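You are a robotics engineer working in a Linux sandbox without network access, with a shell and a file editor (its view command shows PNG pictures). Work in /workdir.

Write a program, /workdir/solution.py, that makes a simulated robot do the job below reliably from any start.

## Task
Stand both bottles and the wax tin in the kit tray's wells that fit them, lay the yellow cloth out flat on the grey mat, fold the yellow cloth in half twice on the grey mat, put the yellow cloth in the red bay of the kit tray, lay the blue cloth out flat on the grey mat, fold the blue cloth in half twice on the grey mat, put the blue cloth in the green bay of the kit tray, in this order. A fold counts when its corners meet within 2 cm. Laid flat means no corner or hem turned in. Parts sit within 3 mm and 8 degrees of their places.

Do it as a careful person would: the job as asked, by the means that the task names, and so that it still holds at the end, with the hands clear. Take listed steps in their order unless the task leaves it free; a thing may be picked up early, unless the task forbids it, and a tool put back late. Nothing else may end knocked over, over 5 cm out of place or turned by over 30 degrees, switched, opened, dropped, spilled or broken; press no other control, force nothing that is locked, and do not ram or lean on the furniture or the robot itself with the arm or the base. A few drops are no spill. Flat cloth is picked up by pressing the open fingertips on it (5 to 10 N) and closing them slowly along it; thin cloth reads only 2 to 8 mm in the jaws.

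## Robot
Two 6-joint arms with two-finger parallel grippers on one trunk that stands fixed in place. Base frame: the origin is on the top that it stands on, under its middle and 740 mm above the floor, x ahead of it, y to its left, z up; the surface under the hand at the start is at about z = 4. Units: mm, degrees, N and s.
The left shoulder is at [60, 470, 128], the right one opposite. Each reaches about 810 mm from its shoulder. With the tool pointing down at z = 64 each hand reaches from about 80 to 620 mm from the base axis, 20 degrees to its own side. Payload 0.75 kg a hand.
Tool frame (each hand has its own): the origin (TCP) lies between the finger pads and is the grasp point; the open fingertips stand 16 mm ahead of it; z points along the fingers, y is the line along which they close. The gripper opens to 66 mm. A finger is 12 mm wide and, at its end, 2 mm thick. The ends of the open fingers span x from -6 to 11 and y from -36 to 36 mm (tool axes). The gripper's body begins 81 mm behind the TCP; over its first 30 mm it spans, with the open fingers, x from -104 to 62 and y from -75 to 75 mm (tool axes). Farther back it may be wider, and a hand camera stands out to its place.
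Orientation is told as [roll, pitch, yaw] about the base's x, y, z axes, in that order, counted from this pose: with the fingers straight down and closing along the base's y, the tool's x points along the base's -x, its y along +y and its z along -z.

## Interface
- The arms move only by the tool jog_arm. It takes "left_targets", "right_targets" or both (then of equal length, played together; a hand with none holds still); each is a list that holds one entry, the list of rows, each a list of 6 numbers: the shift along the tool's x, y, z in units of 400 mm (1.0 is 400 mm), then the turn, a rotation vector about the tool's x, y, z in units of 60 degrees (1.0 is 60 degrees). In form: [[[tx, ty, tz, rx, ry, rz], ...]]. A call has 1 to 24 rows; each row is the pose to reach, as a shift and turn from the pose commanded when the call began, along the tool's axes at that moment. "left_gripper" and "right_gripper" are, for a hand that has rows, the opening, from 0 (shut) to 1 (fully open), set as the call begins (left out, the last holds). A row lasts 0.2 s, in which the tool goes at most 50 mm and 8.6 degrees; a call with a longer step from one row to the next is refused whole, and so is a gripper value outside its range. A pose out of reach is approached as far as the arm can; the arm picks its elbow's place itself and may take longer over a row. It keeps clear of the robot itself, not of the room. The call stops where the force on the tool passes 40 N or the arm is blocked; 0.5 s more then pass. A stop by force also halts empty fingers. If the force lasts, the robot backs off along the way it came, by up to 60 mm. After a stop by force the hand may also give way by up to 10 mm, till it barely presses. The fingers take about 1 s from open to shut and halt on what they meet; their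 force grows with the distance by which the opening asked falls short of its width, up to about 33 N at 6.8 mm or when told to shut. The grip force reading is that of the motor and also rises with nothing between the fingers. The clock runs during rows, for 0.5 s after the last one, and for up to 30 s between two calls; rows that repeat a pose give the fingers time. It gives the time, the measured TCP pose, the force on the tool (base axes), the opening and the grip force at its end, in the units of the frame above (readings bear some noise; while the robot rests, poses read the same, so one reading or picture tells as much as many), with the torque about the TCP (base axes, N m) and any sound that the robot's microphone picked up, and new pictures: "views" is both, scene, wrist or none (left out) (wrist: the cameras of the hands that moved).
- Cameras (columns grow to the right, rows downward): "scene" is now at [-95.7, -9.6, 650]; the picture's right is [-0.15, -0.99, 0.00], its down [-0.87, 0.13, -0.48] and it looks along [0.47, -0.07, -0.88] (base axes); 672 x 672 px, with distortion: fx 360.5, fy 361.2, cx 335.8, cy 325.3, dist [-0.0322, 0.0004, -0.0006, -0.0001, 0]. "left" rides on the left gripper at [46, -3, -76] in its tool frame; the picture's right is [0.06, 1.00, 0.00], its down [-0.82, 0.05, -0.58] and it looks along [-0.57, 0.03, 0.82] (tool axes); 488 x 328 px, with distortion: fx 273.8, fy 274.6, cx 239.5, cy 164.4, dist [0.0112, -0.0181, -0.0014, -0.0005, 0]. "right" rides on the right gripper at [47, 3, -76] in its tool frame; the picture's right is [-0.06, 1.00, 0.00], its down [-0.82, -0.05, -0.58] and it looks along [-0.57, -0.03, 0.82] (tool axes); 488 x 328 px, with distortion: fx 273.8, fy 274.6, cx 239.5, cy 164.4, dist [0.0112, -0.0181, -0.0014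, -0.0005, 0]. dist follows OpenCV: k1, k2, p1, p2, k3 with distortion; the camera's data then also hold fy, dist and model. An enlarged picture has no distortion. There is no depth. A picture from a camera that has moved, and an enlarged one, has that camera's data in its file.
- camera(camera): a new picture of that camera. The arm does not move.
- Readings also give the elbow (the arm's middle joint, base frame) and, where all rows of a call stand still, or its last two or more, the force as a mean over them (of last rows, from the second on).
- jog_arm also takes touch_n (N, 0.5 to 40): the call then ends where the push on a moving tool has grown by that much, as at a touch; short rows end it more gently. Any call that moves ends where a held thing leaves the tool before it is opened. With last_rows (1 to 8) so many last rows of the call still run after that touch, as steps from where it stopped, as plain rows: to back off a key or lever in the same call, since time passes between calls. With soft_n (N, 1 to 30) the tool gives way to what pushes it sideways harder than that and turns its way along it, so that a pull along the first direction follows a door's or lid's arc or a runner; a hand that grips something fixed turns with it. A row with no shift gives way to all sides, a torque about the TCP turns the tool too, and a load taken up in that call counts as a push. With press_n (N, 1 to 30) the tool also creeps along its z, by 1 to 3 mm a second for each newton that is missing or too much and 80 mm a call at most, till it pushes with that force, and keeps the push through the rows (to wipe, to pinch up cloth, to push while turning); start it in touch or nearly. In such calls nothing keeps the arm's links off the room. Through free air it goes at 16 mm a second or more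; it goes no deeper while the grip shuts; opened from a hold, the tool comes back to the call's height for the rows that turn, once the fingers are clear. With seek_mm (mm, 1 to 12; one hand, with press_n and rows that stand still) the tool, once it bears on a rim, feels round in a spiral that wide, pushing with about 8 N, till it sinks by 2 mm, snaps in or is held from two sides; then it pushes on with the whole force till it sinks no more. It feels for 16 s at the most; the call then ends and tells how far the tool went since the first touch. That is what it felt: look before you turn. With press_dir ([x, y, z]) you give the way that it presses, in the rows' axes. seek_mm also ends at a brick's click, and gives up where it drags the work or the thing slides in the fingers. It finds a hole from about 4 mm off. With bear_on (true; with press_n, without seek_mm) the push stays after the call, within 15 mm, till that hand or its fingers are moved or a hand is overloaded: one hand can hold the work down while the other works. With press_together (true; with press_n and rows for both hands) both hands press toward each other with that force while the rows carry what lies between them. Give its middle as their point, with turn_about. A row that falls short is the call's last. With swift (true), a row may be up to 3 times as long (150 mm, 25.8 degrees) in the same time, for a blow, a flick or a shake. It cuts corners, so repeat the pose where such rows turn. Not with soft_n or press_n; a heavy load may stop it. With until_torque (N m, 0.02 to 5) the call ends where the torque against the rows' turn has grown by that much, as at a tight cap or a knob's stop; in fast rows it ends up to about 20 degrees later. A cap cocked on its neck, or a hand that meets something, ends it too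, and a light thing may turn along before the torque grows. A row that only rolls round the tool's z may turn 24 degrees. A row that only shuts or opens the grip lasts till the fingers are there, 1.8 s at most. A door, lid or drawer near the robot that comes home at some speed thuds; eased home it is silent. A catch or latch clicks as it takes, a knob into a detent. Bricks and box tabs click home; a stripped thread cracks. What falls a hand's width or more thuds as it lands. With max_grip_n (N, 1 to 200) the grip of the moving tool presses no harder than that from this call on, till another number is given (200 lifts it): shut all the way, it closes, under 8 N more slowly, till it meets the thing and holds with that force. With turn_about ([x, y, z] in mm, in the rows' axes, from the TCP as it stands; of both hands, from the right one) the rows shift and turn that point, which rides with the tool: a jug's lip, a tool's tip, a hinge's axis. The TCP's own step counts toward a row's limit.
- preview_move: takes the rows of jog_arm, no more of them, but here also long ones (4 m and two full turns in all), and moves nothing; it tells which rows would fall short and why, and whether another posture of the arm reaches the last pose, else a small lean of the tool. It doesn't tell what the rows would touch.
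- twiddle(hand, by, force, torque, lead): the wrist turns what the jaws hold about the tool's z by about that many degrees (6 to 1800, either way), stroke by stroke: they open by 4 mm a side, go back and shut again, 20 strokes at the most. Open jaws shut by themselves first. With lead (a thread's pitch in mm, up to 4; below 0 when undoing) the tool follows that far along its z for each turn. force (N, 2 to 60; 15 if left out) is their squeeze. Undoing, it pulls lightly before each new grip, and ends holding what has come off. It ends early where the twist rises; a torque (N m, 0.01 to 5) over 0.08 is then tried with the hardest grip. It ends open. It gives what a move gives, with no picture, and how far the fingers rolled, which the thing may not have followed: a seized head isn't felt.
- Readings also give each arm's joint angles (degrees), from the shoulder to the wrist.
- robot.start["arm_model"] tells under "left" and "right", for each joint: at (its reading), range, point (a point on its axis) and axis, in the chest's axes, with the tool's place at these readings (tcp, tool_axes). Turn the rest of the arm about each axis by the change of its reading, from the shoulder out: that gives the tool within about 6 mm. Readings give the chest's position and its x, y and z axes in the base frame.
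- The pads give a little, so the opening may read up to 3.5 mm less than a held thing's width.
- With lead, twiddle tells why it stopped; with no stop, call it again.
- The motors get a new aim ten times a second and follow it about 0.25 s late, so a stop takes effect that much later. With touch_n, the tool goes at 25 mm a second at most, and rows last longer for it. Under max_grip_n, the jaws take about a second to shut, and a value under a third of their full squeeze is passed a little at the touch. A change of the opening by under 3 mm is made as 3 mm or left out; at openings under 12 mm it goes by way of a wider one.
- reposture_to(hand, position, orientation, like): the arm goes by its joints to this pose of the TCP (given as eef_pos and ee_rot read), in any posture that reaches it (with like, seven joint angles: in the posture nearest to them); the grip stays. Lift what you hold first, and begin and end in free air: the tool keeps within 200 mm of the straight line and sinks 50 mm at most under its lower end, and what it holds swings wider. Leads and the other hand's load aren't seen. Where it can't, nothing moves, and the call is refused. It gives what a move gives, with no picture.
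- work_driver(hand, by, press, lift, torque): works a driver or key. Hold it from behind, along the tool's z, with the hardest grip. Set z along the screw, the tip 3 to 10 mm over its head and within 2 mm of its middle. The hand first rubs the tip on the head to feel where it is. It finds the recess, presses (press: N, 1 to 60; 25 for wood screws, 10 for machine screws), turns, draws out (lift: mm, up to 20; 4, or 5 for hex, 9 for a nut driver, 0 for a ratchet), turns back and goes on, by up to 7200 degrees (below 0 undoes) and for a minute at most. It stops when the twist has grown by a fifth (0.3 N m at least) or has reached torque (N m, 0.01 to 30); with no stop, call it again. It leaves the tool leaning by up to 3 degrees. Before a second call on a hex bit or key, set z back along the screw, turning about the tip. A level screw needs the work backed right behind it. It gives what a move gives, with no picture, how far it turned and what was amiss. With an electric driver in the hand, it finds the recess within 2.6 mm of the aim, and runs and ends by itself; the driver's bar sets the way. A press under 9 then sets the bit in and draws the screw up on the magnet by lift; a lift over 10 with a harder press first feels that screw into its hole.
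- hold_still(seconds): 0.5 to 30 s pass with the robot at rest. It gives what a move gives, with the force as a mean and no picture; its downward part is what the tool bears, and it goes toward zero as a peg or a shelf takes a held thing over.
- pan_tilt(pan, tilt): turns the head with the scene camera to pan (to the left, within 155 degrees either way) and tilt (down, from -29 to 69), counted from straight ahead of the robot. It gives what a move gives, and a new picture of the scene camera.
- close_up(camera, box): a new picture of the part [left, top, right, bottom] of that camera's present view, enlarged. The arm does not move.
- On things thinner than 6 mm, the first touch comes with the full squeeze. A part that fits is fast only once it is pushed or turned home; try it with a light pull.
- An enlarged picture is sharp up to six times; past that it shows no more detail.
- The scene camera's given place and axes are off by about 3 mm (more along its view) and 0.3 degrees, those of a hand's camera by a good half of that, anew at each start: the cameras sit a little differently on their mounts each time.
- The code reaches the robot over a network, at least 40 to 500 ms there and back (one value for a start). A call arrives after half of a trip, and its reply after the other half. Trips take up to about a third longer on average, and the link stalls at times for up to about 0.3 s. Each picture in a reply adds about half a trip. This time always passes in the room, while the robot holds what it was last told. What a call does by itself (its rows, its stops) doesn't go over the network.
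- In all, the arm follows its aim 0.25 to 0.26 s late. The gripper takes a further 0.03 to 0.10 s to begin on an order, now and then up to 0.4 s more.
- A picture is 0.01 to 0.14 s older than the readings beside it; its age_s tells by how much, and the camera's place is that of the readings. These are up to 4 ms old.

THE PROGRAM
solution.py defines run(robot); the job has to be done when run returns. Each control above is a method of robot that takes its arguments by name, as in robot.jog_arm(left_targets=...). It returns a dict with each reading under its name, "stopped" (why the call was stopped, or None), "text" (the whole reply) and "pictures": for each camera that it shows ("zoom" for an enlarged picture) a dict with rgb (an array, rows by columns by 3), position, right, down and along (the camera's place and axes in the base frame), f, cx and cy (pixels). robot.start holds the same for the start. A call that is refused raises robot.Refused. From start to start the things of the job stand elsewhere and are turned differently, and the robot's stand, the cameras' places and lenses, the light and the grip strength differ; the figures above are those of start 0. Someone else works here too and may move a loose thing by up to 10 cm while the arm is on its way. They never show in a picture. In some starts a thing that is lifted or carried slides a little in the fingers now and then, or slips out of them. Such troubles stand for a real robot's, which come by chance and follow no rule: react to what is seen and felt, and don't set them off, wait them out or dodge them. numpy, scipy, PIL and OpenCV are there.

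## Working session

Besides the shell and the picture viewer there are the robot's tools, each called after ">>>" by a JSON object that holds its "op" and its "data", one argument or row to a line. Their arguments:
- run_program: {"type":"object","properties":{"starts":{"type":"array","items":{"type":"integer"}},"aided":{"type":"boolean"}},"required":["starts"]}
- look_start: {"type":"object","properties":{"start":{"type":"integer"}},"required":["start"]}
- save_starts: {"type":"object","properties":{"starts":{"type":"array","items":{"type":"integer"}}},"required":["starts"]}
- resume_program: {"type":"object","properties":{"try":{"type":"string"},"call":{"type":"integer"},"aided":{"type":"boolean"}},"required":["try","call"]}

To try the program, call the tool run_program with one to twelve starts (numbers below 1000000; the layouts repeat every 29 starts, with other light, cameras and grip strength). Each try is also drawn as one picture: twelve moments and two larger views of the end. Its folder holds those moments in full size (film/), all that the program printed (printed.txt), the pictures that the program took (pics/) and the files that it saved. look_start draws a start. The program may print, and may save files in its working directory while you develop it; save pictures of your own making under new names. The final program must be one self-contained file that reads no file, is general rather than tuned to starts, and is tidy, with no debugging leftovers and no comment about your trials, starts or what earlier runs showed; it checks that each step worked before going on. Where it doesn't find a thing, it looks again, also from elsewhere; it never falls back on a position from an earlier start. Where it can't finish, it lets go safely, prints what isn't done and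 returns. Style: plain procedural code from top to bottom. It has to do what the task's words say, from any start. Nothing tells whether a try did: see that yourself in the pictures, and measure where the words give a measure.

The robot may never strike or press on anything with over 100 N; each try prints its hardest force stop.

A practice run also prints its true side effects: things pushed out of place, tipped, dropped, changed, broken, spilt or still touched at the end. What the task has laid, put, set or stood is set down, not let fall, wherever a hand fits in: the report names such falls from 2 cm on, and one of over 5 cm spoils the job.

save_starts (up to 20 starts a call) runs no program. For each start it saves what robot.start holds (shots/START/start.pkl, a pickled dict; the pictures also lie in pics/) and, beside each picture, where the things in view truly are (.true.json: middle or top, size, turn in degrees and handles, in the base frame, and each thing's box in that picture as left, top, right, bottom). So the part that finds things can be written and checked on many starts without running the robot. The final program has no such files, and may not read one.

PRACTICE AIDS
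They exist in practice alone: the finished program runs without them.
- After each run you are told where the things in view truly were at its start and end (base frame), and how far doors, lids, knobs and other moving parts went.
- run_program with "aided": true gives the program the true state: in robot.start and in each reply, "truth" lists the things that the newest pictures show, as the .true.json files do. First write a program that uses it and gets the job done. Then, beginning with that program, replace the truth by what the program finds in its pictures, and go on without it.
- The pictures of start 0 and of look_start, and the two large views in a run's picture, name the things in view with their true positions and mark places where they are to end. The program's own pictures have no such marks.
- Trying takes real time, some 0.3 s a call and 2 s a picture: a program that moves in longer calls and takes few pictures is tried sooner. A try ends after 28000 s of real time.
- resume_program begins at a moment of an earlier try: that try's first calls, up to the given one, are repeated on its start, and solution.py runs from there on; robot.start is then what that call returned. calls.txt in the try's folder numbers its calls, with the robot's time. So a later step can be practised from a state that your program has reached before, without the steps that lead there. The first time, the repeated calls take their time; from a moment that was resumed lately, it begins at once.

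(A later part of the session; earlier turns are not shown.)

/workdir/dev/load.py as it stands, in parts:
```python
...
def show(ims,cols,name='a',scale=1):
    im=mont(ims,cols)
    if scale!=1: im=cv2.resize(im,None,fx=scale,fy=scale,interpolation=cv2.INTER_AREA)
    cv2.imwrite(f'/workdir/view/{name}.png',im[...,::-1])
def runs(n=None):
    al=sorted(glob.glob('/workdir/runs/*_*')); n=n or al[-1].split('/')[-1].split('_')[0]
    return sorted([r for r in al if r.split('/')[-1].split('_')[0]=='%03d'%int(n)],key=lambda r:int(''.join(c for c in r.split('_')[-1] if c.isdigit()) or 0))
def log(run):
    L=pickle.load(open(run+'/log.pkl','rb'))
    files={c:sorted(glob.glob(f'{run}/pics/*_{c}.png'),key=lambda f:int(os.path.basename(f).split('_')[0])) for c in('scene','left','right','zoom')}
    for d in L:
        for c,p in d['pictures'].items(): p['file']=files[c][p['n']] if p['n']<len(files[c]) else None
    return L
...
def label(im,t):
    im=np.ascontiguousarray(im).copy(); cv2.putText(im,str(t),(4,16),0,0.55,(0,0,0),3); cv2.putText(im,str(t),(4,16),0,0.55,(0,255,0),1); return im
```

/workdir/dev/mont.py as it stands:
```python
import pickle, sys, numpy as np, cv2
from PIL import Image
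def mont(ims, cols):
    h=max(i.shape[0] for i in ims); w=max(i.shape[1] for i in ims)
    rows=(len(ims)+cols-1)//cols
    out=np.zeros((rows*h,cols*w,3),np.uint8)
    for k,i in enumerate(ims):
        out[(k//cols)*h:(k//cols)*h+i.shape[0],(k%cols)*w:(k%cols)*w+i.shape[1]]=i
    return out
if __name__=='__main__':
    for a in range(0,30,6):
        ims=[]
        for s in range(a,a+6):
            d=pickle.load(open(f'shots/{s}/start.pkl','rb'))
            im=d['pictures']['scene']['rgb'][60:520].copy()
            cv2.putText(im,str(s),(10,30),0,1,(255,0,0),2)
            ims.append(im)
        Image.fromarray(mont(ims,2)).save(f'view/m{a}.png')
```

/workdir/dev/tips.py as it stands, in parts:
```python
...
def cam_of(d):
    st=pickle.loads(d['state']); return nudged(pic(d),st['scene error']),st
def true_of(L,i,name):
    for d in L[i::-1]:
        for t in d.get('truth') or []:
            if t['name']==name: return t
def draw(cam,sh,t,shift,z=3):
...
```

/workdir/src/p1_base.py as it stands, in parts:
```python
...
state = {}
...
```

```bash
cd /workdir; cat dev/e13.py dev/log1.py; cat dev/build.sh dev/g.sh; cat dev/harness.py
```

```text
def iron(hand,tip,kind):
    c,d=tip['place'],tip['inward']
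    ways=[p for p in (pinch_pose(hand,c+d*40,heading(d)+a) for a in (90,-90)) if p is not None]
    if not ways: return
    p=min(ways,key=lambda p:abs(p[3]-outward(hand,c)))
    travel({hand:shifted(p,[0,0,60])},{hand:0}); descend({hand:p},(20,-2)); press([hand],2,force=3)
    if kind=='hover':
        descend({hand:p},(12,4)); stay([hand],3,{hand:66}); move({hand:shifted(state['aim'][hand],np.r_[-12*d,0])},pace=6); press([hand],1,force=3)
    else: follow({hand:[shifted(state['aim'][hand],-22*s*d) for s in (0.4,0.8,1,1)]},{hand:44},press_n=3)
    rise([hand],60)
def pull_by(shape,way,far):
    t=corner_tips(shape); I=(3,2) if way>0 else (0,1)
    slide({h:t[i]['place']+[-way*55,-SIDE[h]*20] for h,i in zip(HANDS,I)},np.array([way*far,0.]))
def do_cloth(colour,felt,k):
    size=CLOTH_SIZE[colour]; state['colour']=colour; locate_tray()
    shape=spread(colour,8)
    if nearly_flat(shape,size):
        for i in range(4):
            if corner_looks(colour,shape)[i][0] in 'UX' or corner_looks(colour,shape)[i][3]>13:
                kind=('hover','press')[(k//2+i)%2]; print('   IRON',i,kind); iron(('left','right','right','left')[i],corner_tips(shape)[i],kind); shape=see_cloth(colour)
        for way,I in ((1,(2,3)),(-1,(0,1))):
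            if any(corner_looks(colour,shape)[i][0]=='X' for i in I):
                print('   SCRAPE',way); edge=way*(shape['corners'][list(I),0]-state['mat'][0]).min() if way>0 else -(shape['corners'][list(I),0]-state['mat'][0]).max()
                pull_by(shape,way,165+35-edge); shape=see_cloth(colour)
                pull_by(shape,-way,way*(shape['corners'][:,0].mean()-lay_middle()[0])); shape=see_cloth(colour)
    print('   FOLD1')
    if not fold_across(shape): return
    shape=see_cloth(colour,3); print('   CORNERS',own(colour).round().tolist(),shape['corners'].round().tolist())
    print('   FOLD2')
    for _ in range(2):
        if fold_along(colour,shape): break
        shape=see_cloth(colour,3)
    shape=see_cloth(colour,5); print('   CORNERS',own(colour).round().tolist(),shape['corners'].round().tolist())
    print('   STOW'); locate_tray()
    for _ in range(2):
        if stow(colour,shape,felt): break
        shape=see_cloth(colour,5)
    park(*HANDS); locate_tray(); b=placed(BAYS[felt],state['tray'])
    scene_zoom(square_of(np.r_[b,0],BAY_SIZE,5)); t=truth(colour+' cloth')
    print('   STOWED',gaps_of(colour),t['lies_open'],(np.array(t['corners'])[:,:2]+state['shift'][:2]-b).round().tolist(),t['top_z'])
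def run(robot):
    setup(robot); k=which(robot)
    OPTION.update(views=None)
    print('   ITEMS',stand_items())
    for n,(colour,felt) in enumerate((('yellow',RED),('blue',GREEN))):
        pleat=(k+n)%3==0
        OPTION.update(pleat=pleat,lay='press' if pleat else ('short','long')[(k+n)%3-1],depth=(26,34)[(k//3+n)%2],fold=('short','long')[k//6%2],fold2=('short','long','open')[(k//2+n)%3])
        print('   CASE',k,colour,OPTION)
        try: do_cloth(colour,felt,k)
        except GiveUp as e: print('   GIVEUP',e)
def corner_looks(colour,shape):
    c=own(colour); o=shape['outline']; n=len(o); out=[]
    for i in range(4):
        j=int(np.argmin([distance(p,shape['corners'][i]) for p in c])); eye=state['scene']['position']; q=(eye+(c[j]-eye)*(5.5-eye[2])/(c[j,2]-eye[2]))[:2]
        k=np.linalg.norm(o-q,axis=1).argmin()
        a=min(np.degrees(np.arccos(np.clip(unit(o[(m+9)%n]-o[m%n])@unit(o[(m-9)%n]-o[m%n]),-1,1))) for m in range(k-3,k+4)); d=distance(o[k],q); z=c[j,2]-surface(c[j])
        out.append(('X' if (a>138 or d>=5) and z<9 else 'U' if (a>125 or d>=5) and z>=9 else 'm' if a>118 else 'o',round(a),round(d),round(z),j))
    return out
def gaps_of(colour):
    c=own(colour); return sorted(round(float(np.linalg.norm(c[i]-c[j]))) for i in range(4) for j in range(i))
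def report(colour,shape):
    t=truth(colour+' cloth')
    if not t: print('   SEEN',colour,'area %.2f'%(shape['area']/CLOTH_SIZE[colour]**2),shape['sides'].round(),shape['missing'].round(),round(shape['ragged'])); return
    print('   SEEN',colour,'area %.2f'%(shape['area']/CLOTH_SIZE[colour]**2),shape['sides'].round(),shape['missing'].round(),'rag %.0f'%shape['ragged'],'|',t['lies_open'],'top',t['top_z'],
          ' '.join('%s%d/%d/%d'%c[:4] for c in corner_looks(colour,shape)) if t['lies_open']>0.85 else 'D%s z%s'%(gaps_of(colour),own(colour)[:,2]))
def held_state():
    c=own(state['colour'])
    print('   HOLD',[(h[0],gap(h),(c[np.argmin(np.linalg.norm(c-tip_of(where(h)),axis=1))]-tip_of(where(h))).round().tolist()) for h in HANDS if where(h)[2]<200],c[:,2])
#!/bin/bash
# build.sh [experiment]  -> solution.py with harness
cd /workdir
if [ -n "$1" ]; then cat $(ls src/p*.py | grep -v p9_) "$@" dev/harness.py > solution.py; else cat src/p*.py dev/harness.py > solution.py; fi
python3 -m py_compile solution.py && rm -rf __pycache__; date
python3 dev/check.py
#!/bin/bash
# g.sh run pattern
for r in $(ls -d /workdir/runs/$1_* | sort -V); do echo "== ${r##*_}"; grep -E "$2" $r/log.txt | sed 's/^ *//; s/\. / /g; s/\.\]/]/g; s/  */ /g; s/\[ /[/g' | cut -c1-${3:-170}; done


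# ======== dev harness
import pickle as _pk, time as _tm, builtins as _bi, traceback as _tb, sys as _sys
np.set_printoptions(linewidth=200,suppress=True,precision=1)
_LOG=[]; _TXT=open('log.txt','w'); _PICS={}
def print(*a):
    _TXT.write(' '.join(str(x) for x in a)+'\n'); _TXT.flush()
def truth(name):
    for d in _LOG[::-1]:
        for t in d.get('truth') or []:
            if t['name']==name: return t
def _keep(r,what,args):
    d={k:v for k,v in r.items() if k not in('pictures','text')}
    d['pictures']={}
    for c,p in (r.get('pictures') or {}).items():
        d['pictures'][c]={k:v for k,v in p.items() if k!='rgb'}; d['pictures'][c]['n']=_PICS.get(c,0); _PICS[c]=_PICS.get(c,0)+1
    d['what']=what; d['args']=args; d['wall']=_tm.time()
    d['stack']=[f.name for f in _tb.extract_stack() if f.filename.endswith('solution.py')][2:-2]
    d['state']=_pk.dumps({k:v for k,v in state.items() if k not in('robot','reply','scene','mount')})
    _LOG.append(d); return d
class _Spy:
    def __init__(s,r): s.r=r; s.start=r.start; s.Refused=r.Refused; _keep(r.start,'start',{})
    def __getattr__(s,name):
        def call(**kw):
            t=_tm.time(); r=getattr(s.r,name)(**kw); d=_keep(r,name,kw)
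            line=f"#{len(_LOG)-1} {'>'.join(x for x in d['stack'][-5:] if x not in('follow',))} {name if name!='jog_arm' else ''} t={r.get('time')} w={_tm.time()-t:.0f}"
            line+=''.join(f" {c}:{p['n']}" for c,p in d['pictures'].items())
            if name=='jog_arm':
                old=state['reply']; state['reply']=r
                for h in HANDS:
                    if h+'_targets' in kw: line+=f" |{h[0]} n{len(kw[h+'_targets'][0])} {where(h)} F{r[h+'_ft_force']} g{r[h+'_finger_gap']}/{r[h+'_gripper_force']}"
                state['reply']=old
                if r['stopped']: line+=' STOP '+r['stopped'][:90]
            print(line)
            return r
        return call
def tell(*names):
    for n in names:
        t=truth(n)
        if t: print('   TRUTH',n,t.get('own_corners',t.get('centre')),t.get('lies_open'),t.get('top_z',t.get('tilt')))
_inner=run
def run(robot):
    try: _inner(_Spy(robot))
    except Exception:
        print(_tb.format_exc()); _bi.print(_tb.format_exc()[-300:])
    finally: _pk.dump(_LOG,open('log.pkl','wb'))
def report(colour,shape):
    t=truth(colour+' cloth'); c=np.array(t['own_corners']) if t else np.zeros((4,3))
    D=sorted(round(float(np.linalg.norm(c[i]-c[j]))) for i in range(4) for j in range(i))
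    print('   SEEN',colour,'area %.2f'%(shape['area']/CLOTH_SIZE[colour]**2),'sides',shape['sides'].round(),'miss',shape['missing'].round(),'rag %.0f'%shape['ragged'],'| open',t and t['lies_open'],'z',c[:,2],'D',D)
```

```bash
cd /workdir; dev/g.sh 020 'CASE|FOLD|HOLD|CORNERS|SCOOP|STOW|GIVEUP|Refused' 230 | sed "s/{'views': None, //; s/'//g" | head -150
```

```text
== start12
CASE 12 yellow pleat: True, lay: press, depth: 26, fold: short, fold2: short}
FOLD1
HOLD [(l, 1.3, [-1.0, -1.0, -1.0]), (r, 1.3, [0.0, -1.0, 2.0])] [7 5 28 24]
CORNERS [[258.0, 113.0, 7.0], [250.0, -142.0, 6.0], [259.0, -139.0, 20.0], [257.0, 97.0, 20.0]] [[253.0, 112.0], [249.0, -141.0], [376.0, -149.0], [379.0, 110.0]]
FOLD2
SCOOP 2.0 28.927739188852446
HOLD [(r, 2.0, [-20.0, -26.0, 4.0])] [7 79 97 20]
CORNERS [[257.0, 113.0, 5.0], [269.0, 74.0, 34.0], [255.0, 108.0, 17.0], [257.0, 103.0, 14.0]] [[250.0, 112.0], [249.0, -14.0], [379.0, -19.0], [376.0, 109.0]]
STOW
SCOOP 1.8 31.602236405374722
STOWED [4, 15, 16, 41, 43, 56] 0.26 [[60.0, -46.0], [60.0, 79.0], [-63.0, 77.0], [-61.0, -52.0]] 34.0
CASE 12 blue pleat: False, lay: short, depth: 34, fold: short, fold2: long, folding: False}
FOLD1
HOLD [(l, 1.6, [-4.0, -2.0, 10.0]), (r, 1.8, [3.0, -6.0, 9.0])] [33 16 7 35]
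CORNERS [[261.0, -128.0, 19.0], [264.0, -139.0, 8.0], [262.0, 113.0, 5.0], [250.0, 106.0, 9.0]] [[240.0, 115.0], [255.0, -140.0], [378.0, -139.0], [376.0, 118.0]]
FOLD2
SCOOP 2.2 26.85164138767955
HOLD [(r, 2.2, [-19.0, -0.0, 18.0])] [95 95 5 8]
CORNERS [[238.0, 122.0, 5.0], [258.0, 111.0, 13.0], [262.0, 113.0, 5.0], [242.0, 110.0, 5.0]] [[237.0, 128.0], [238.0, -5.0], [381.0, 2.0], [370.0, 135.0]]
STOW
SCOOP 2.4 27.57124674215086
STOWED [3, 21, 21, 25, 26, 28] 0.27 [[67.0, -43.0], [56.0, 79.0], [-78.0, 63.0], [-66.0, -58.0]] 28.0
== start13
CASE 13 yellow pleat: False, lay: short, depth: 26, fold: short, fold2: short}
FOLD1
HOLD [(l, 0.0, [56.0, 17.0, -24.0]), (r, 0.3, [0.0, 3.0, 5.0])] [15 42 5 8]
CORNERS [[235.0, -137.0, 14.0], [236.0, -140.0, 17.0], [365.0, 57.0, 31.0], [276.0, 91.0, 8.0]] [[268.0, 103.0], [232.0, -145.0], [354.0, -166.0], [399.0, 92.0]]
FOLD2
SCOOP 2.0 26.913543868363675
HOLD [(r, 2.0, [-38.0, -2.0, 10.0])] [84 88 31 8]
CORNERS [[278.0, 80.0, 15.0], [300.0, 103.0, 27.0], [376.0, 66.0, 26.0], [277.0, 94.0, 8.0]] [[270.0, 104.0], [246.0, -20.0], [386.0, -30.0], [408.0, 100.0]]
STOW
SCOOP 1.8 29.21439249737716
STOWED [17, 39, 51, 95, 110, 125] 0.25 [[45.0, -45.0], [57.0, 80.0], [-65.0, 66.0], [-54.0, -55.0]] 43.0
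CASE 13 blue pleat: False, lay: long, depth: 34, fold: short, fold2: long, folding: False}
FOLD1
HOLD [(l, 1.3, [-2.0, 3.0, 12.0]), (r, 1.6, [-6.0, 3.0, 10.0])] [35 8 5 33]
CORNERS [[268.0, -130.0, 10.0], [264.0, -134.0, 7.0], [265.0, 118.0, 5.0], [270.0, 105.0, 9.0]] [[263.0, 115.0], [262.0, -136.0], [390.0, -144.0], [392.0, 113.0]]
FOLD2
SCOOP 2.0 27.866699744620213
HOLD [(r, 2.0, [-39.0, -25.0, 7.0])] [83 82 5 8]
CORNERS [[272.0, 117.0, 14.0], [269.0, 90.0, 34.0], [265.0, 118.0, 5.0], [269.0, 107.0, 7.0]] [[260.0, 116.0], [259.0, -9.0], [402.0, -3.0], [383.0, 117.0]]
STOW
SCOOP 2.3 30.322571799876684
STOWED [7, 18, 18, 29, 31, 44] 0.23 [[55.0, -41.0], [53.0, 78.0], [-74.0, 76.0], [-64.0, -35.0]] 42.0
== start14
CASE 14 yellow pleat: False, lay: long, depth: 26, fold: short, fold2: long}
FOLD1
HOLD [(l, 1.5, [-3.0, -2.0, 1.0]), (r, 1.4, [-1.0, -3.0, 8.0])] [33 5 5 26]
CORNERS [[271.0, -135.0, 18.0], [265.0, -140.0, 5.0], [269.0, 111.0, 5.0], [273.0, 97.0, 20.0]] [[267.0, 110.0], [266.0, -142.0], [395.0, -140.0], [392.0, 113.0]]
FOLD2
SCOOP 2.2 28.293905840740493
HOLD [(r, 2.0, [-22.0, 23.0, 6.0])] [81 73 5 20]
CORNERS [[277.0, 113.0, 13.0], [286.0, 75.0, 32.0], [269.0, 111.0, 5.0], [270.0, 102.0, 13.0]] [[263.0, 112.0], [266.0, -19.0], [395.0, -8.0], [393.0, 113.0]]
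STOW
SCOOP 2.9 28.745293807168313
STOWED [9, 12, 16, 35, 40, 51] 0.25 [[62.0, -36.0], [59.0, 81.0], [-64.0, 77.0], [-55.0, -56.0]] 32.0
CASE 14 blue pleat: True, lay: press, depth: 34, fold: short, fold2: open, folding: False}
FOLD1
HOLD [(l, 2.0, [8.0, -10.0, -5.0]), (r, 2.4, [3.0, -4.0, -1.0])] [5 9 24 27]
CORNERS [[233.0, -156.0, 5.0], [263.0, 98.0, 9.0], [219.0, 71.0, 16.0], [251.0, -151.0, 22.0]] [[210.0, 81.0], [234.0, -171.0], [353.0, -174.0], [361.0, 97.0]]
FOLD2
SCOOP 2.2 27.027770809540847
HOLD [(r, 2.0, [-24.0, 9.0, 13.0])] [77 9 17 88]
CORNERS [[245.0, 49.0, 30.0], [263.0, 96.0, 9.0], [215.0, 76.0, 6.0], [256.0, 75.0, 8.0]] [[212.0, 89.0], [207.0, -26.0], [350.0, -40.0], [361.0, 89.0]]
STOW
SCOOP 3.1 29.53341125193591
STOWED [26, 37, 40, 46, 52, 57] 0.27 [[75.0, 67.0], [-73.0, 58.0], [-69.0, -48.0], [67.0, -45.0]] 43.0
== start15
CASE 15 yellow pleat: True, lay: press, depth: 34, fold: short, fold2: long}
FOLD1
HOLD [(l, 1.3, [-1.0, 2.0, 13.0]), (r, 1.5, [-2.0, 1.0, 10.0])] [13 5 34 38]
CORNERS [[231.0, 135.0, 12.0], [220.0, -117.0, 5.0], [229.0, -103.0, 7.0], [230.0, 127.0, 15.0]] [[225.0, 137.0], [220.0, -116.0], [348.0, -125.0], [354.0, 134.0]]
FOLD2
SCOOP 2.2 29.441111820925137
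HOLD [(r, 2.1, [-24.0, -12.0, 24.0])] [12 99 101 15]
CORNERS [[230.0, 135.0, 7.0], [239.0, 101.0, 40.0], [228.0, 119.0, 25.0], [230.0, 130.0, 7.0]] [[225.0, 137.0], [221.0, 28.0], [358.0, 18.0], [352.0, 130.0]]
STOW
SCOOP 7.0 31.073827606310534
STOWED [4, 14, 16, 18, 28, 29] 0.26 [[56.0, -38.0], [46.0, 98.0], [-70.0, 85.0], [-66.0, -39.0]] 37.0
CASE 15 blue pleat: False, lay: short, depth: 26, fold: short, fold2: open, folding: False}
FOLD1
HOLD [(l, 1.7, [4.0, 4.0, -2.0]), (r, 1.3, [-7.0, 6.0, 1.0])] [20 29 1 5]
CORNERS [[274.0, 61.0, 17.0], [285.0, -171.0, 5.0], [296.0, -187.0, 1.0], [278.0, 63.0, 5.0]] [[256.0, 66.0], [275.0, -186.0], [412.0, -187.0], [388.0, 71.0]]
FOLD2
SCOOP 1.7 24.80086835838108
HOLD [(r, 1.7, [-34.0, -3.0, 4.0])] [17 85 9 5]
CORNERS [[275.0, 58.0, 18.0], [288.0, 55.0, 22.0], [251.0, -91.0, 9.0], [278.0, 63.0, 5.0]] [[256.0, 63.0], [261.0, -128.0], [397.0, -50.0], [388.0, 69.0]]
STOW
SCOOP 2.0 27.628565864462686
STOWED [11, 11, 15, 126, 127, 134] 0.31 [[83.0, 90.0], [-37.0, 92.0], [-61.0, -59.0], [72.0, -30.0]] 35.0
== start16
CASE 16 yellow pleat: False, lay: short, depth: 34, fold: short, fold2: open}
FOLD1
HOLD [(l, 1.6, [-2.0, -2.0, 6.0]), (r, 1.6, [0.0, 1.0, -1.0])] [13 16 24 31]
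CORNERS [[267.0, 113.0, 12.0], [259.0, -134.0, 18.0], [260.0, -127.0, 22.0], [272.0, 100.0, 12.0]] [[265.0, 116.0], [247.0, -141.0], [372.0, -150.0], [394.0, 108.0]]
FOLD2
SCOOP 2.2 29.976912357044792
HOLD [(r, 2.2, [-27.0, -6.0, 16.0])] [12 93 105 12]
CORNERS [[268.0, 113.0, 12.0], [296.0, 69.0, 26.0], [270.0, 62.0, 33.0], [273.0, 101.0, 12.0]] [[264.0, 115.0], [255.0, -8.0], [386.0, -13.0], [392.0, 106.0]]
STOW
SCOOP 8.1 28.78963030731633
STOWED [8, 12, 12, 13, 23, 24] 0.25 [[67.0, 69.0], [-57.0, 73.0], [-60.0, -53.0], [61.0, -54.0]] 26.0
CASE 16 blue pleat: False, lay: long, depth: 26, fold: short, fold2: short, folding: False}
FOLD1
HOLD [(l, 1.6, [0.0, -0.0, 18.0]), (r, 1.6, [-3.0, 3.0, 15.0])] [11 41 41 8]
CORNERS [[221.0, -140.0, 6.0], [207.0, -127.0, 1.0], [247.0, 108.0, 24.0], [270.0, 97.0, 5.0]] [[251.0, 115.0], [201.0, -138.0], [333.0, -160.0], [376.0, 91.0]]
FOLD2
SCOOP 2.2 30.183359207730156
HOLD [(r, 2.2, [-39.0, -3.0, 14.0])] [91 83 24 5]
CORNERS [[275.0, 130.0, 8.0], [263.0, 134.0, 17.0], [245.0, 116.0, 8.0], [272.0, 95.0, 4.0]] [[249.0, 135.0], [227.0, 5.0], [369.0, -22.0], [388.0, 113.0]]
STOW
SCOOP 2.5 30.869063397994193
STOWED [14, 25, 26, 27, 37, 40] 0.26 [[63.0, -46.0], [20.0, 83.0], [-92.0, 46.0], [-57.0, -48.0]] 43.0
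== start17
CASE 17 yellow pleat: False, lay: long, depth: 34, fold: short, fold2: open}
FOLD1
HOLD [(l, 1.9, [-0.0, -1.0, -0.0]), (r, 0.0, [-23.0, -28.0, -18.0])] [5 13 16 24]
CORNERS [[423.0, -12.0, 5.0], [253.0, -138.0, 13.0], [216.0, 104.0, 16.0], [241.0, 94.0, 27.0]] [[226.0, 109.0], [248.0, -146.0], [406.0, -121.0], [417.0, 133.0]]
FOLD2
SCOOP 1.7 28.929350230113418
HOLD [(r, 1.7, [-35.0, -42.0, -4.0])] [5 72 16 27]
CORNERS [[423.0, -4.0, 11.0], [269.0, 64.0, 34.0], [216.0, 104.0, 16.0], [237.0, 95.0, 23.0]] [[227.0, 107.0], [232.0, -10.0], [424.0, 1.0], [349.0, 126.0]]
STOW
SCOOP 3.4 28.632094339539588
STOWED [23, 33, 56, 167, 186, 219] 0.29 [[32.0, 74.0], [-82.0, 73.0], [-93.0, -43.0], [86.0, -65.0]] 34.0
CASE 17 blue pleat: True, lay: press, depth: 26, fold: short, fold2: short, folding: False}
FOLD1
HOLD [(l, 1.9, [6.0, 5.0, -0.0]), (r, 1.5, [5.0, -8.0, 21.0])] [49 23 10 1]
CORNERS [[204.0, -186.0, 1.0], [249.0, 51.0, 22.0], [243.0, 47.0, 5.0], [261.0, -192.0, 1.0]] [[234.0, 63.0], [193.0, -188.0], [343.0, -200.0], [365.0, 51.0]]
FOLD2
SCOOP 1.7 30.637124142245487
HOLD [(r, 1.7, [-61.0, 6.0, 13.0])] [90 22 5 3]
CORNERS [[254.0, 70.0, 23.0], [244.0, 55.0, 18.0], [243.0, 47.0, 5.0], [215.0, -100.0, 10.0]] [[238.0, 77.0], [206.0, -133.0], [349.0, -114.0], [362.0, 46.0]]
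STOW
SCOOP 1.9 27.85928592286904
STOWED [9, 26, 32, 130, 135, 142] 0.32 [[62.0, -9.0], [21.0, 111.0], [-83.0, 87.0], [-45.0, -69.0]] 45.0
== start18
CASE 18 yellow pleat: True, lay: press, depth: 26, fold: long, fold2: short}
Refused: row 15 steps farther than a row can; nothing moved
== start19
CASE 19 yellow pleat: False, lay: short, depth: 26, fold: long, fold2: short}
FOLD1
HOLD [(l, 1.5, [2.0, 4.0, 12.0]), (r, 1.4, [4.0, -5.0, 9.0])] [37 39 5 12]
CORNERS [[253.0, -143.0, 10.0], [258.0, 113.0, 12.0], [259.0, 113.0, 5.0], [262.0, -146.0, 9.0]] [[257.0, 113.0], [253.0, -145.0], [388.0, -146.0], [387.0, 113.0]]
FOLD2
SCOOP 2.6 29.499504063954717
HOLD [(r, 2.3, [-30.0, -14.0, 10.0])] [100 11 5 85]
```

```bash
cd /workdir; cat dev/s.py dev/f.py dev/common.py dev/keys.py | head -150; ls runs | tail -14; ls runs/020_13 runs/020_13/film
```

```text
import sys; sys.path.insert(0,'/workdir/dev')
from tips import *
# s.py run cols size until [starts]: see_cloth zooms up to the first call under function `until`
n,cols,S,until=sys.argv[1],int(sys.argv[2]),int(sys.argv[3]),sys.argv[4]; starts=sys.argv[5:]
frm=None
if ':' in until: frm,until=until.split(':')
ims=[]
for r in runs(n):
    s=r.split('start')[-1]
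    if starts and s not in starts: continue
    L=log(r); row=[]; last=''; on=not frm
    for i,d in enumerate(L):
        if frm in d['stack']: on=True
        if until in d['stack'] and on: break
        if d['what']=='jog_arm' and 'see_cloth' not in d['stack']: last=([x for x in d['stack'] if x not in('spread','run','do_cloth','fold','finish')] or [''])[0][:9]
        if on and 'zoom' in d['pictures'] and 'survey' not in d['stack'] and ('see_cloth' in d['stack'] or not d['stack'] or os.environ.get('ALL')):
            cam,st=cam_of(d); state.update(st); shift=st.get('shift',np.zeros(3))
            c=max(('yellow','blue'),key=lambda c:cloth_mask(cam,c,np.array([[0,-700,0],[745,-700,0],[745,560,0],[0,560,0.]]))[168:504,168:504].sum())
            sh=cloth_shape(cam,c,5.5,free_table()) if 'spread' in d['stack'] else None
            im=draw(cam,sh,true_of(L,i,c+' cloth'),shift,5.5)
            row.append(label(cv2.resize(im,(S,S),interpolation=cv2.INTER_AREA),f'{s} #{i} {last}'))
    if row: ims+=row+([row[0]*0]*(-len(row)%cols) if not os.environ.get('PACK') else [])
show(ims,cols)
import sys; sys.path.insert(0,'/workdir/dev')
from load import *
# f.py run start stackname cols: all zoom + wrist crops from the first call under that function on
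n,starts,name,cols=sys.argv[1],sys.argv[2].split(','),sys.argv[3],int(sys.argv[4]); kinds=sys.argv[5] if len(sys.argv)>5 else 'zoom,left,right'; most=int(sys.argv[6]) if len(sys.argv)>6 else 99
ims=[]; S=int(sys.argv[7]) if len(sys.argv)>7 else 280
for s in starts:
    r=[r for r in runs(n) if r.split('start')[-1]==s][0]; L=log(r); row=[]; on=False
    for i,d in enumerate(L):
        on=on or name in d['stack'] or name==str(i)
        for c in d['pictures']:
            if on and c in kinds.split(','):
                im=pic(d,c)['rgb']; im=im if c in('zoom','scene') else im[0:260,110:370]
                row.append(label(cv2.resize(im,(S,S),interpolation=cv2.INTER_AREA),f'{s} {c[0]} #{i}'))
    row=row[:most]
    if row: ims+=row+[row[0]*0]*(-len(row)%cols)
show(ims,cols)
def setup(robot):
    if robot.start['time']>0:
        key=min(RESUME,key=lambda k:abs(k[0]-robot.start['time'])+abs(k[1]-robot.start['left_eef_pos'][0]))
        state.update(RESUME[key],robot=robot,reply=robot.start); state['resumed']={k:state[k] for k in('mount','scene')}
        for h in HANDS: resync(h)
        print('   RESUMED',state['case'],key,robot.start['time']); return
    wake(robot); park(*HANDS); survey()
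    for h in HANDS[::-1]: calibrate_hand(h)
    state['shift']=np.r_[state['mat'][:2]-truth('grey mat')['top'][:2],0]
def which(robot):
    key=[round(v,1) for v in robot.start['left_eef_pos']]
    return KEYS.index(key) if key in KEYS else 0
def own(colour): return np.array(truth(colour+' cloth')['own_corners'])+state['shift']
KEYS=[[347.8, 53.5, 211.3], [346.4, 64.4, 211.3], [343.7, 75.5, 211.2], [347.6, 57.9, 211.0], [344.8, 71.9, 211.5], [341.5, 86.9, 211.5], [338.0, 98.7, 211.7], [350.3, 39.3, 210.7], [276.6, 81.3, 274.7], [344.7, 72.7, 211.5], [349.5, 44.7, 211.5], [343.6, 76.1, 235.1], [343.2, 80.1, 211.8], [339.6, 95.1, 257.7], [342.3, 85.5, 211.0], [342.8, 78.4, 211.7], [338.8, 99.3, 254.4], [338.4, 96.8, 212.0], [288.9, 5.4, 211.2], [339.9, 93.2, 211.7], [340.8, 89.8, 211.7], [335.4, 108.7, 212.0], [350.1, 43.6, 211.3], [281.3, 61.4, 266.7], [288.4, 0.8, 211.1], [341.8, 86.4, 212.1], [341.4, 87.4, 211.6], [287.6, 15.2, 211.0], [346.5, 64.1, 211.3], [347.7, 55.8, 210.9], [341.3, 89.1, 211.9], [343.9, 74.8, 211.1], [346.3, 67.0, 211.9], [342.3, 82.0, 211.4], [341.7, 85.6, 211.9], [336.4, 105.7, 254.9], [352.1, 27.9, 211.0], [336.5, 104.1, 251.3], [346.5, 65.1, 211.6], [339.0, 95.9, 211.9]]
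019_start8
019_start9
020_start12
020_start13
020_start14
020_start15
020_start16
020_start17
020_start18
020_start19
020_start20
020_start21
020_start22
020_start23ls: cannot access 'runs/020_13': No such file or directory
ls: cannot access 'runs/020_13/film': No such file or directory
```

```bash
cd /workdir; dev/g.sh 020 'CASE|HOLD|CORNERS|SCOOP|STOWED|GIVEUP|Refused' 200 | sed "s/{'views': None, //; s/'//g; s/\.0//g" | awk '/== start19/{f=1} f' 
```

```text
== start19
CASE 19 yellow pleat: False, lay: short, depth: 26, fold: long, fold2: short}
HOLD [(l, 1.5, [2, 4, 12]), (r, 1.4, [4, -5, 9])] [37 39 5 12]
CORNERS [[253, -143, 10], [258, 113, 12], [259, 113, 5], [262, -146, 9]] [[257, 113], [253, -145], [388, -146], [387, 113]]
SCOOP 2.6 29.499504063954717
HOLD [(r, 2.3, [-30, -14, 10])] [100 11 5 85]
CORNERS [[263, 132, 8], [258, 110, 5], [258, 110, 5], [282, 95, 28]] [[256, 130], [254, -10], [383, -5], [383, 123]]
SCOOP 8.2 31.514612474434852
STOWED [5, 10, 10, 41, 42, 44] 0.26 [[64, -45], [66, 76], [-62, 78], [-56, -49]] 30
CASE 19 blue pleat: False, lay: long, depth: 34, fold: long, fold2: long, folding: False}
HOLD [(l, 1.6, [0, 6, 20]), (r, 1.6, [-4, 1, 12])] [9 5 33 44]
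CORNERS [[263, 115, 6], [309, -136, 5], [295, -118, 9], [271, 127, 7]] [[266, 128], [297, -135], [431, -111], [385, 141]]
SCOOP 2 27.65453167724003
HOLD [(r, 1.9, [-4, -40, -7])] [5 71 86 7]
CORNERS [[263, 114, 5], [331, 66, 30], [262, 126, 8], [268, 123, 5]] [[260, 127], [280, 3], [410, 27], [380, 153]]
SCOOP 8.5 27.263455963534668
STOWED [5, 6, 6, 100, 101, 102] 0.25 [[61, -44], [52, 82], [-73, 70], [-64, -51]] 31
== start20
CASE 20 yellow pleat: False, lay: long, depth: 26, fold: long, fold2: long}
HOLD [(l, 1, [1, 0, -1]), (r, 1.4, [2, -1, 0])] [28 5 5 26]
CORNERS [[249, 85, 17], [258, 99, 5], [251, -158, 6], [263, -141, 15]] [[241, 99], [253, -159], [378, -151], [375, 102]]
SCOOP 2.1 27.74188699691134
HOLD [(r, 2.1, [-16, 19, 2])] [17 5 91 81]
CORNERS [[247, 87, 16], [258, 100, 5], [251, 89, 26], [258, 95, 17]] [[241, 97], [245, -30], [379, -24], [373, 106]]
SCOOP 2.4 33072488965277
STOWED [10, 11, 11, 14, 18, 24] 0.25 [[52, -54], [63, 63], [-64, 64], [-70, -55]] 26
CASE 20 blue pleat: True, lay: press, depth: 34, fold: long, fold2: open, folding: False}
HOLD [(l, 1.8, [1, 1, 1]), (r, 1, [3, -6, 15])] [41 28 11 5]
CORNERS [[230, -159, 14], [247, 82, 20], [226, 84, 7], [229, -171, 6]] [[229, 90], [230, -169], [354, -165], [354, 90]]
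SCOOP 2.4 29.679599080316674
HOLD [(r, 2.1, [-44, -16, 17])] [102 20 7 95]
CORNERS [[232, 95, 23], [244, 87, 16], [226, 84, 8], [227, 84, 24]] [[224, 96], [227, -34], [362, -29], [349, 100]]
SCOOP 2.4 28.54445637787855
STOWED [10, 14, 17, 18, 20, 22] 0.26 [[58, -44], [54, 80], [-74, 72], [-61, -55]] 31
== start21
CASE 21 yellow pleat: True, lay: press, depth: 34, fold: long, fold2: long}
HOLD [(l, 0.9, [-2, -4, -6]), (r, 1.3, [-2, 3, -1])] [25 28 1 5]
CORNERS [[237, 62, 21], [230, -148, 20], [242, -176, 5], [227, 79, 8]] [[235, 83], [218, -175], [353, -172], [358, 86]]
SCOOP 2.1 29.488887953103795
HOLD [(r, 1.9, [-25, -8, 14])] [21 71 93 8]
CORNERS [[235, 80, 18], [242, 76, 10], [261, 51, 37], [227, 79, 8]] [[228, 86], [226, -45], [356, -42], [351, 87]]
SCOOP 1.7 27.470060682772306
STOWED [12, 14, 16, 34, 35, 46] 0.26 [[61, -36], [62, 88], [-65, 86], [-67, -33]] 39
CASE 21 blue pleat: False, lay: short, depth: 26, fold: long, fold2: open, folding: False}
HOLD [(l, 1.3, [-3, -2, 10]), (r, 1.3, [1, -3, 8])] [31 5 5 33]
CORNERS [[242, -133, 9], [260, -145, 5], [283, 112, 5], [285, 110, 12]] [[281, 116], [237, -142], [372, -156], [412, 100]]
SCOOP 2.3 30.24920209051621
HOLD [(r, 2.3, [-22, -4, 6])] [98 83 5 11]
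CORNERS [[289, 132, 10], [317, 121, 20], [283, 112, 5], [284, 112, 5]] [[284, 131], [263, 1], [393, -17], [414, 111]]
SCOOP 9.9 30.855271660242085
STOWED [3, 16, 17, 32, 39, 41] 0.23 [[58, -46], [47, 71], [-72, 63], [-64, -50]] 35
== start22
CASE 22 yellow pleat: False, lay: short, depth: 34, fold: long, fold2: open}
HOLD [(l, 2.2, [1, 1, 2]), (r, 1.4, [4, -4, -0])] [25 27 11 11]
CORNERS [[229, 89, 22], [252, -143, 19], [241, -158, 6], [225, 95, 5]] [[222, 102], [241, -156], [366, -143], [346, 114]]
SCOOP 2.2 27.446976087104073
HOLD [(r, 2.2, [-29, 14, 15])] [22 93 87 5]
CORNERS [[229, 93, 21], [234, 95, 19], [215, 83, 27], [226, 95, 5]] [[210, 99], [225, -29], [354, -9], [345, 113]]
SCOOP 7.9 28.562668483123968
STOWED [5, 11, 11, 38, 38, 40] 0.28 [[61, -56], [76, 67], [-76, 48], [-57, -62]] 26
CASE 22 blue pleat: False, lay: long, depth: 26, fold: long, fold2: short, folding: False}
HOLD [(l, 1.4, [-5, -2, 12]), (r, 0, [-2, -8, -3])] [5 21 7 33]
CORNERS [[383, -58, 5], [231, -149, 21], [199, 94, 6], [203, 87, 16]] [[201, 96], [220, -162], [374, -147], [358, 106]]
SCOOP 1.8 29.756715770640977
HOLD [(r, 1.4, [-43, -28, 10])] [10 88 6 16]
CORNERS [[374, -4, 9], [217, 81, 11], [199, 94, 6], [202, 87, 13]] [[199, 95], [209, -31], [379, -18], [315, 103]]
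SCOOP 3.2 30.617870880600762
STOWED [13, 21, 28, 170, 189, 194] 0.27 [[80, -26], [38, 84], [-84, 77], [-80, -48]] 30
== start23
CASE 23 yellow pleat: False, lay: long, depth: 34, fold: long, fold2: open}
HOLD [(l, 2.4, [-3, -2, 5]), (r, 1.7, [5, 8, -3])] [17 22 30 5]
CORNERS [[248, -133, 13], [263, -119, 15], [211, 106, 9], [230, 119, 8]] [[204, 116], [249, -139], [371, -130], [344, 129]]
SCOOP 1.9 25.83434143664948
HOLD [(r, 1.7, [-28, -4, -3])] [72 79 9 8]
CORNERS [[228, 67, 30], [238, 85, 13], [206, 99, 9], [230, 118, 8]] [[199, 115], [221, -18], [355, 11], [341, 126]]
SCOOP 2.2 27.57010122158959
STOWED [28, 36, 37, 41, 41, 63] 0.27 [[65, -47], [71, 65], [-65, 56], [-65, -51]] 37
CASE 23 blue pleat: True, lay: press, depth: 26, fold: long, fold2: short, folding: False}
```

```bash
cd /workdir; python3 dev/f.py 020 12,13,14,16,19 fold_across 7 zoom 7 200
```

```text
(no output)
```

View /workdir/view/a.png

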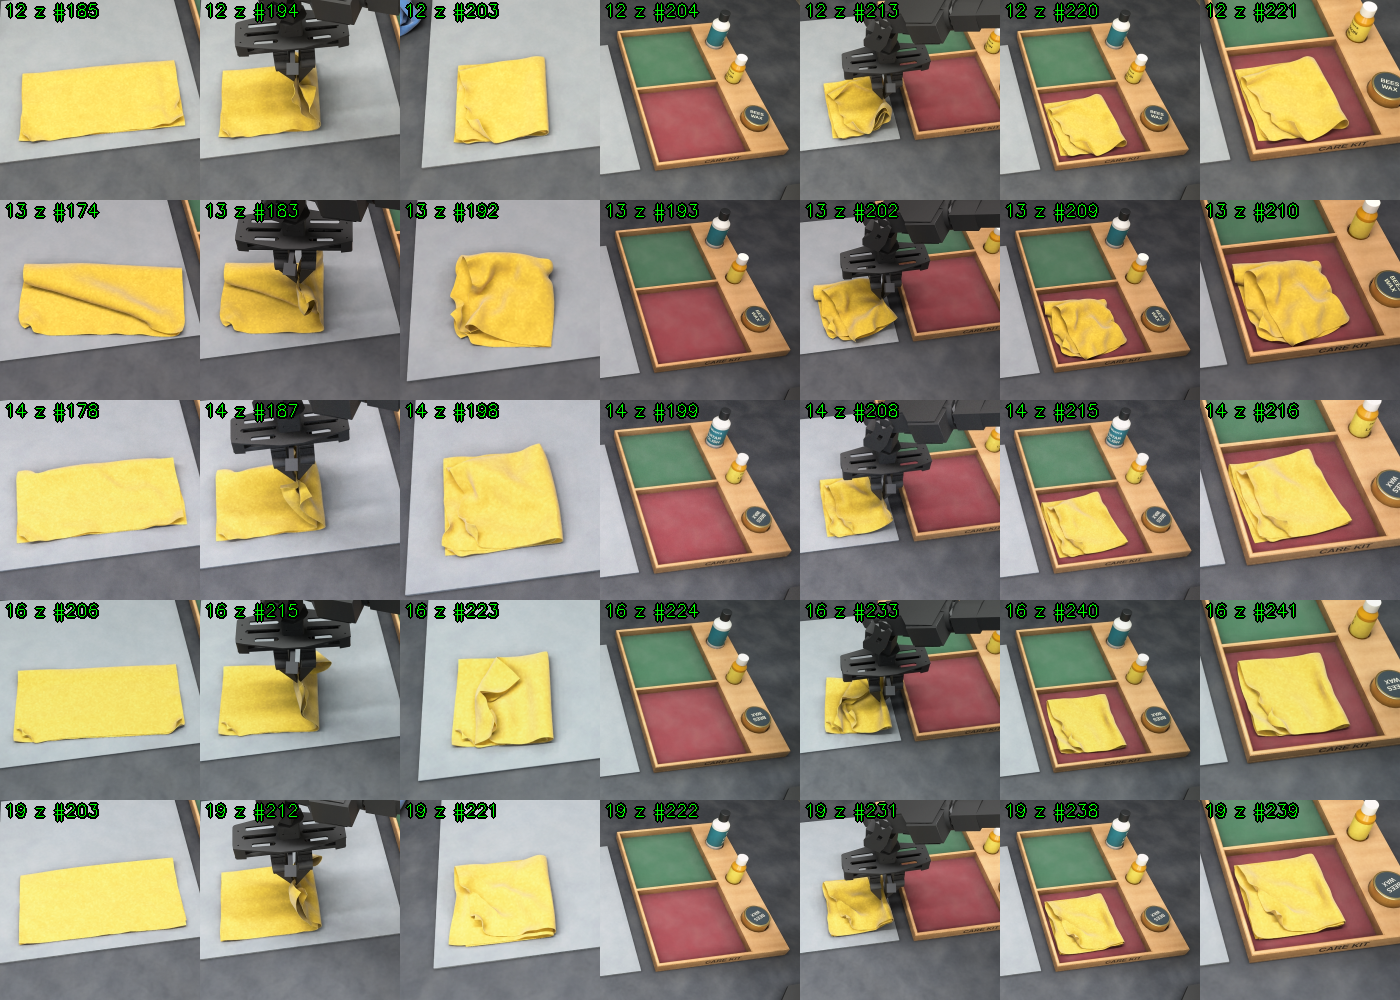

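```bash
cd /workdir; cat dev/load.py dev/tips.py | head -80; cat > dev/a.py <<'E'
import sys; sys.path.insert(0,'/workdir/dev')
from tips import *
# a.py run fname cols size [starts]: the first see_cloth zoom after each stretch of calls under fname
n,name,cols,S=sys.argv[1],sys.argv[2].split(','),int(sys.argv[3]),int(sys.argv[4]); starts=sys.argv[5:]
ims=[]
for r in runs(n):
    s=r.split('start')[-1]
    if starts and s not in starts: continue
    L=log(r); on=False
    for i,d in enumerate(L):
        if any(x in d['stack'] for x in name) and 'see_cloth' not in d['stack'] and d['what']=='jog_arm': on=[x for x in name if x in d['stack']][-1]
        if on and 'zoom' in d['pictures'] and ('see_cloth' in d['stack'] or 'see_stowed' in d['stack']):
            cam,st=cam_of(d); state.update(st); shift=st.get('shift',np.zeros(3))
            im=draw(cam,None,true_of(L,i,st.get('colour','yellow')+' cloth'),shift,5.5)
            ims.append(label(cv2.resize(im,(S,S),interpolation=cv2.INTER_AREA),f'{s} #{i} {on[:9]}')); on=False
show(ims,cols)
E
python3 dev/a.py 020 fold_along 6 240
```

```text
import pickle,glob,os,sys,numpy as np,cv2
np.set_printoptions(linewidth=200,suppress=True,precision=2)
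def src(*names):
    return ''.join(open(f).read() for f in sorted(glob.glob('/workdir/src/p*.py')) if not names or os.path.basename(f)[:2] in names)
from mont import mont
def show(ims,cols,name='a',scale=1):
    im=mont(ims,cols)
    if scale!=1: im=cv2.resize(im,None,fx=scale,fy=scale,interpolation=cv2.INTER_AREA)
    cv2.imwrite(f'/workdir/view/{name}.png',im[...,::-1])
def runs(n=None):
    al=sorted(glob.glob('/workdir/runs/*_*')); n=n or al[-1].split('/')[-1].split('_')[0]
    return sorted([r for r in al if r.split('/')[-1].split('_')[0]=='%03d'%int(n)],key=lambda r:int(''.join(c for c in r.split('_')[-1] if c.isdigit()) or 0))
def log(run):
    L=pickle.load(open(run+'/log.pkl','rb'))
    files={c:sorted(glob.glob(f'{run}/pics/*_{c}.png'),key=lambda f:int(os.path.basename(f).split('_')[0])) for c in('scene','left','right','zoom')}
    for d in L:
        for c,p in d['pictures'].items(): p['file']=files[c][p['n']] if p['n']<len(files[c]) else None
    return L
def pic(d,c=None):
    p=d['pictures'][c] if c else next(iter(d['pictures'].values()))
    return dict(p,rgb=cv2.imread(p['file'])[...,::-1].copy())
def label(im,t):
    im=np.ascontiguousarray(im).copy(); cv2.putText(im,str(t),(4,16),0,0.55,(0,0,0),3); cv2.putText(im,str(t),(4,16),0,0.55,(0,255,0),1); return im
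import sys; sys.path.insert(0,'/workdir/dev')
from load import *
exec(src())
def cam_of(d):
    st=pickle.loads(d['state']); return nudged(pic(d),st['scene error']),st
def true_of(L,i,name):
    for d in L[i::-1]:
        for t in d.get('truth') or []:
            if t['name']==name: return t
def draw(cam,sh,t,shift,z=3):
    im=cam['rgb'].copy()
    px=lambda p:tuple(int(v) for v in project(cam,np.r_[p[:2],z if len(p)<3 else p[2]]))
    if t:
        for k,c in enumerate(t['own_corners']): cv2.circle(im,px(np.array(c)+shift),5,(255,0,255),-1)
    if sh:
        for tp in sh['tips']:
            cv2.line(im,px(tp['place']),px(tp['place']-12*tp['inward']),(255,0,0),2); q=px(tp['place']-22*tp['inward'])
            cv2.putText(im,'%d'%(100*tp['clean']),(q[0]-12,q[1]+8),0,0.8,(0,0,0),4);cv2.putText(im,'%d'%(100*tp['clean']),(q[0]-12,q[1]+8),0,0.8,(255,255,255),2)
    return im
if __name__=='__main__':
    ims=[]
    for n in (9,10):
      for r in runs(n):
        L=log(r)
        zs=[i for i,d in enumerate(L) if 'zoom' in d['pictures']][2:]
        for i in zs[:1]+zs[-1:]:
            cam,st=cam_of(L[i]); shift=np.r_[st['mat'][:2]-true_of(L,i,'grey mat')['top'][:2],0]
            col=max(('yellow','blue'),key=lambda c:cloth_mask(cam,c).sum())
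            sh=cloth_shape(cam,col,3); ims.append(label(draw(cam,sh,true_of(L,i,col+' cloth'),shift),f'{r[-8:]} {i} {sh["area"]:.0f}'))
    show(ims[:15],5,scale=0.5)
    print(np.array(L[0]['arm_model']['left']['range']))
```

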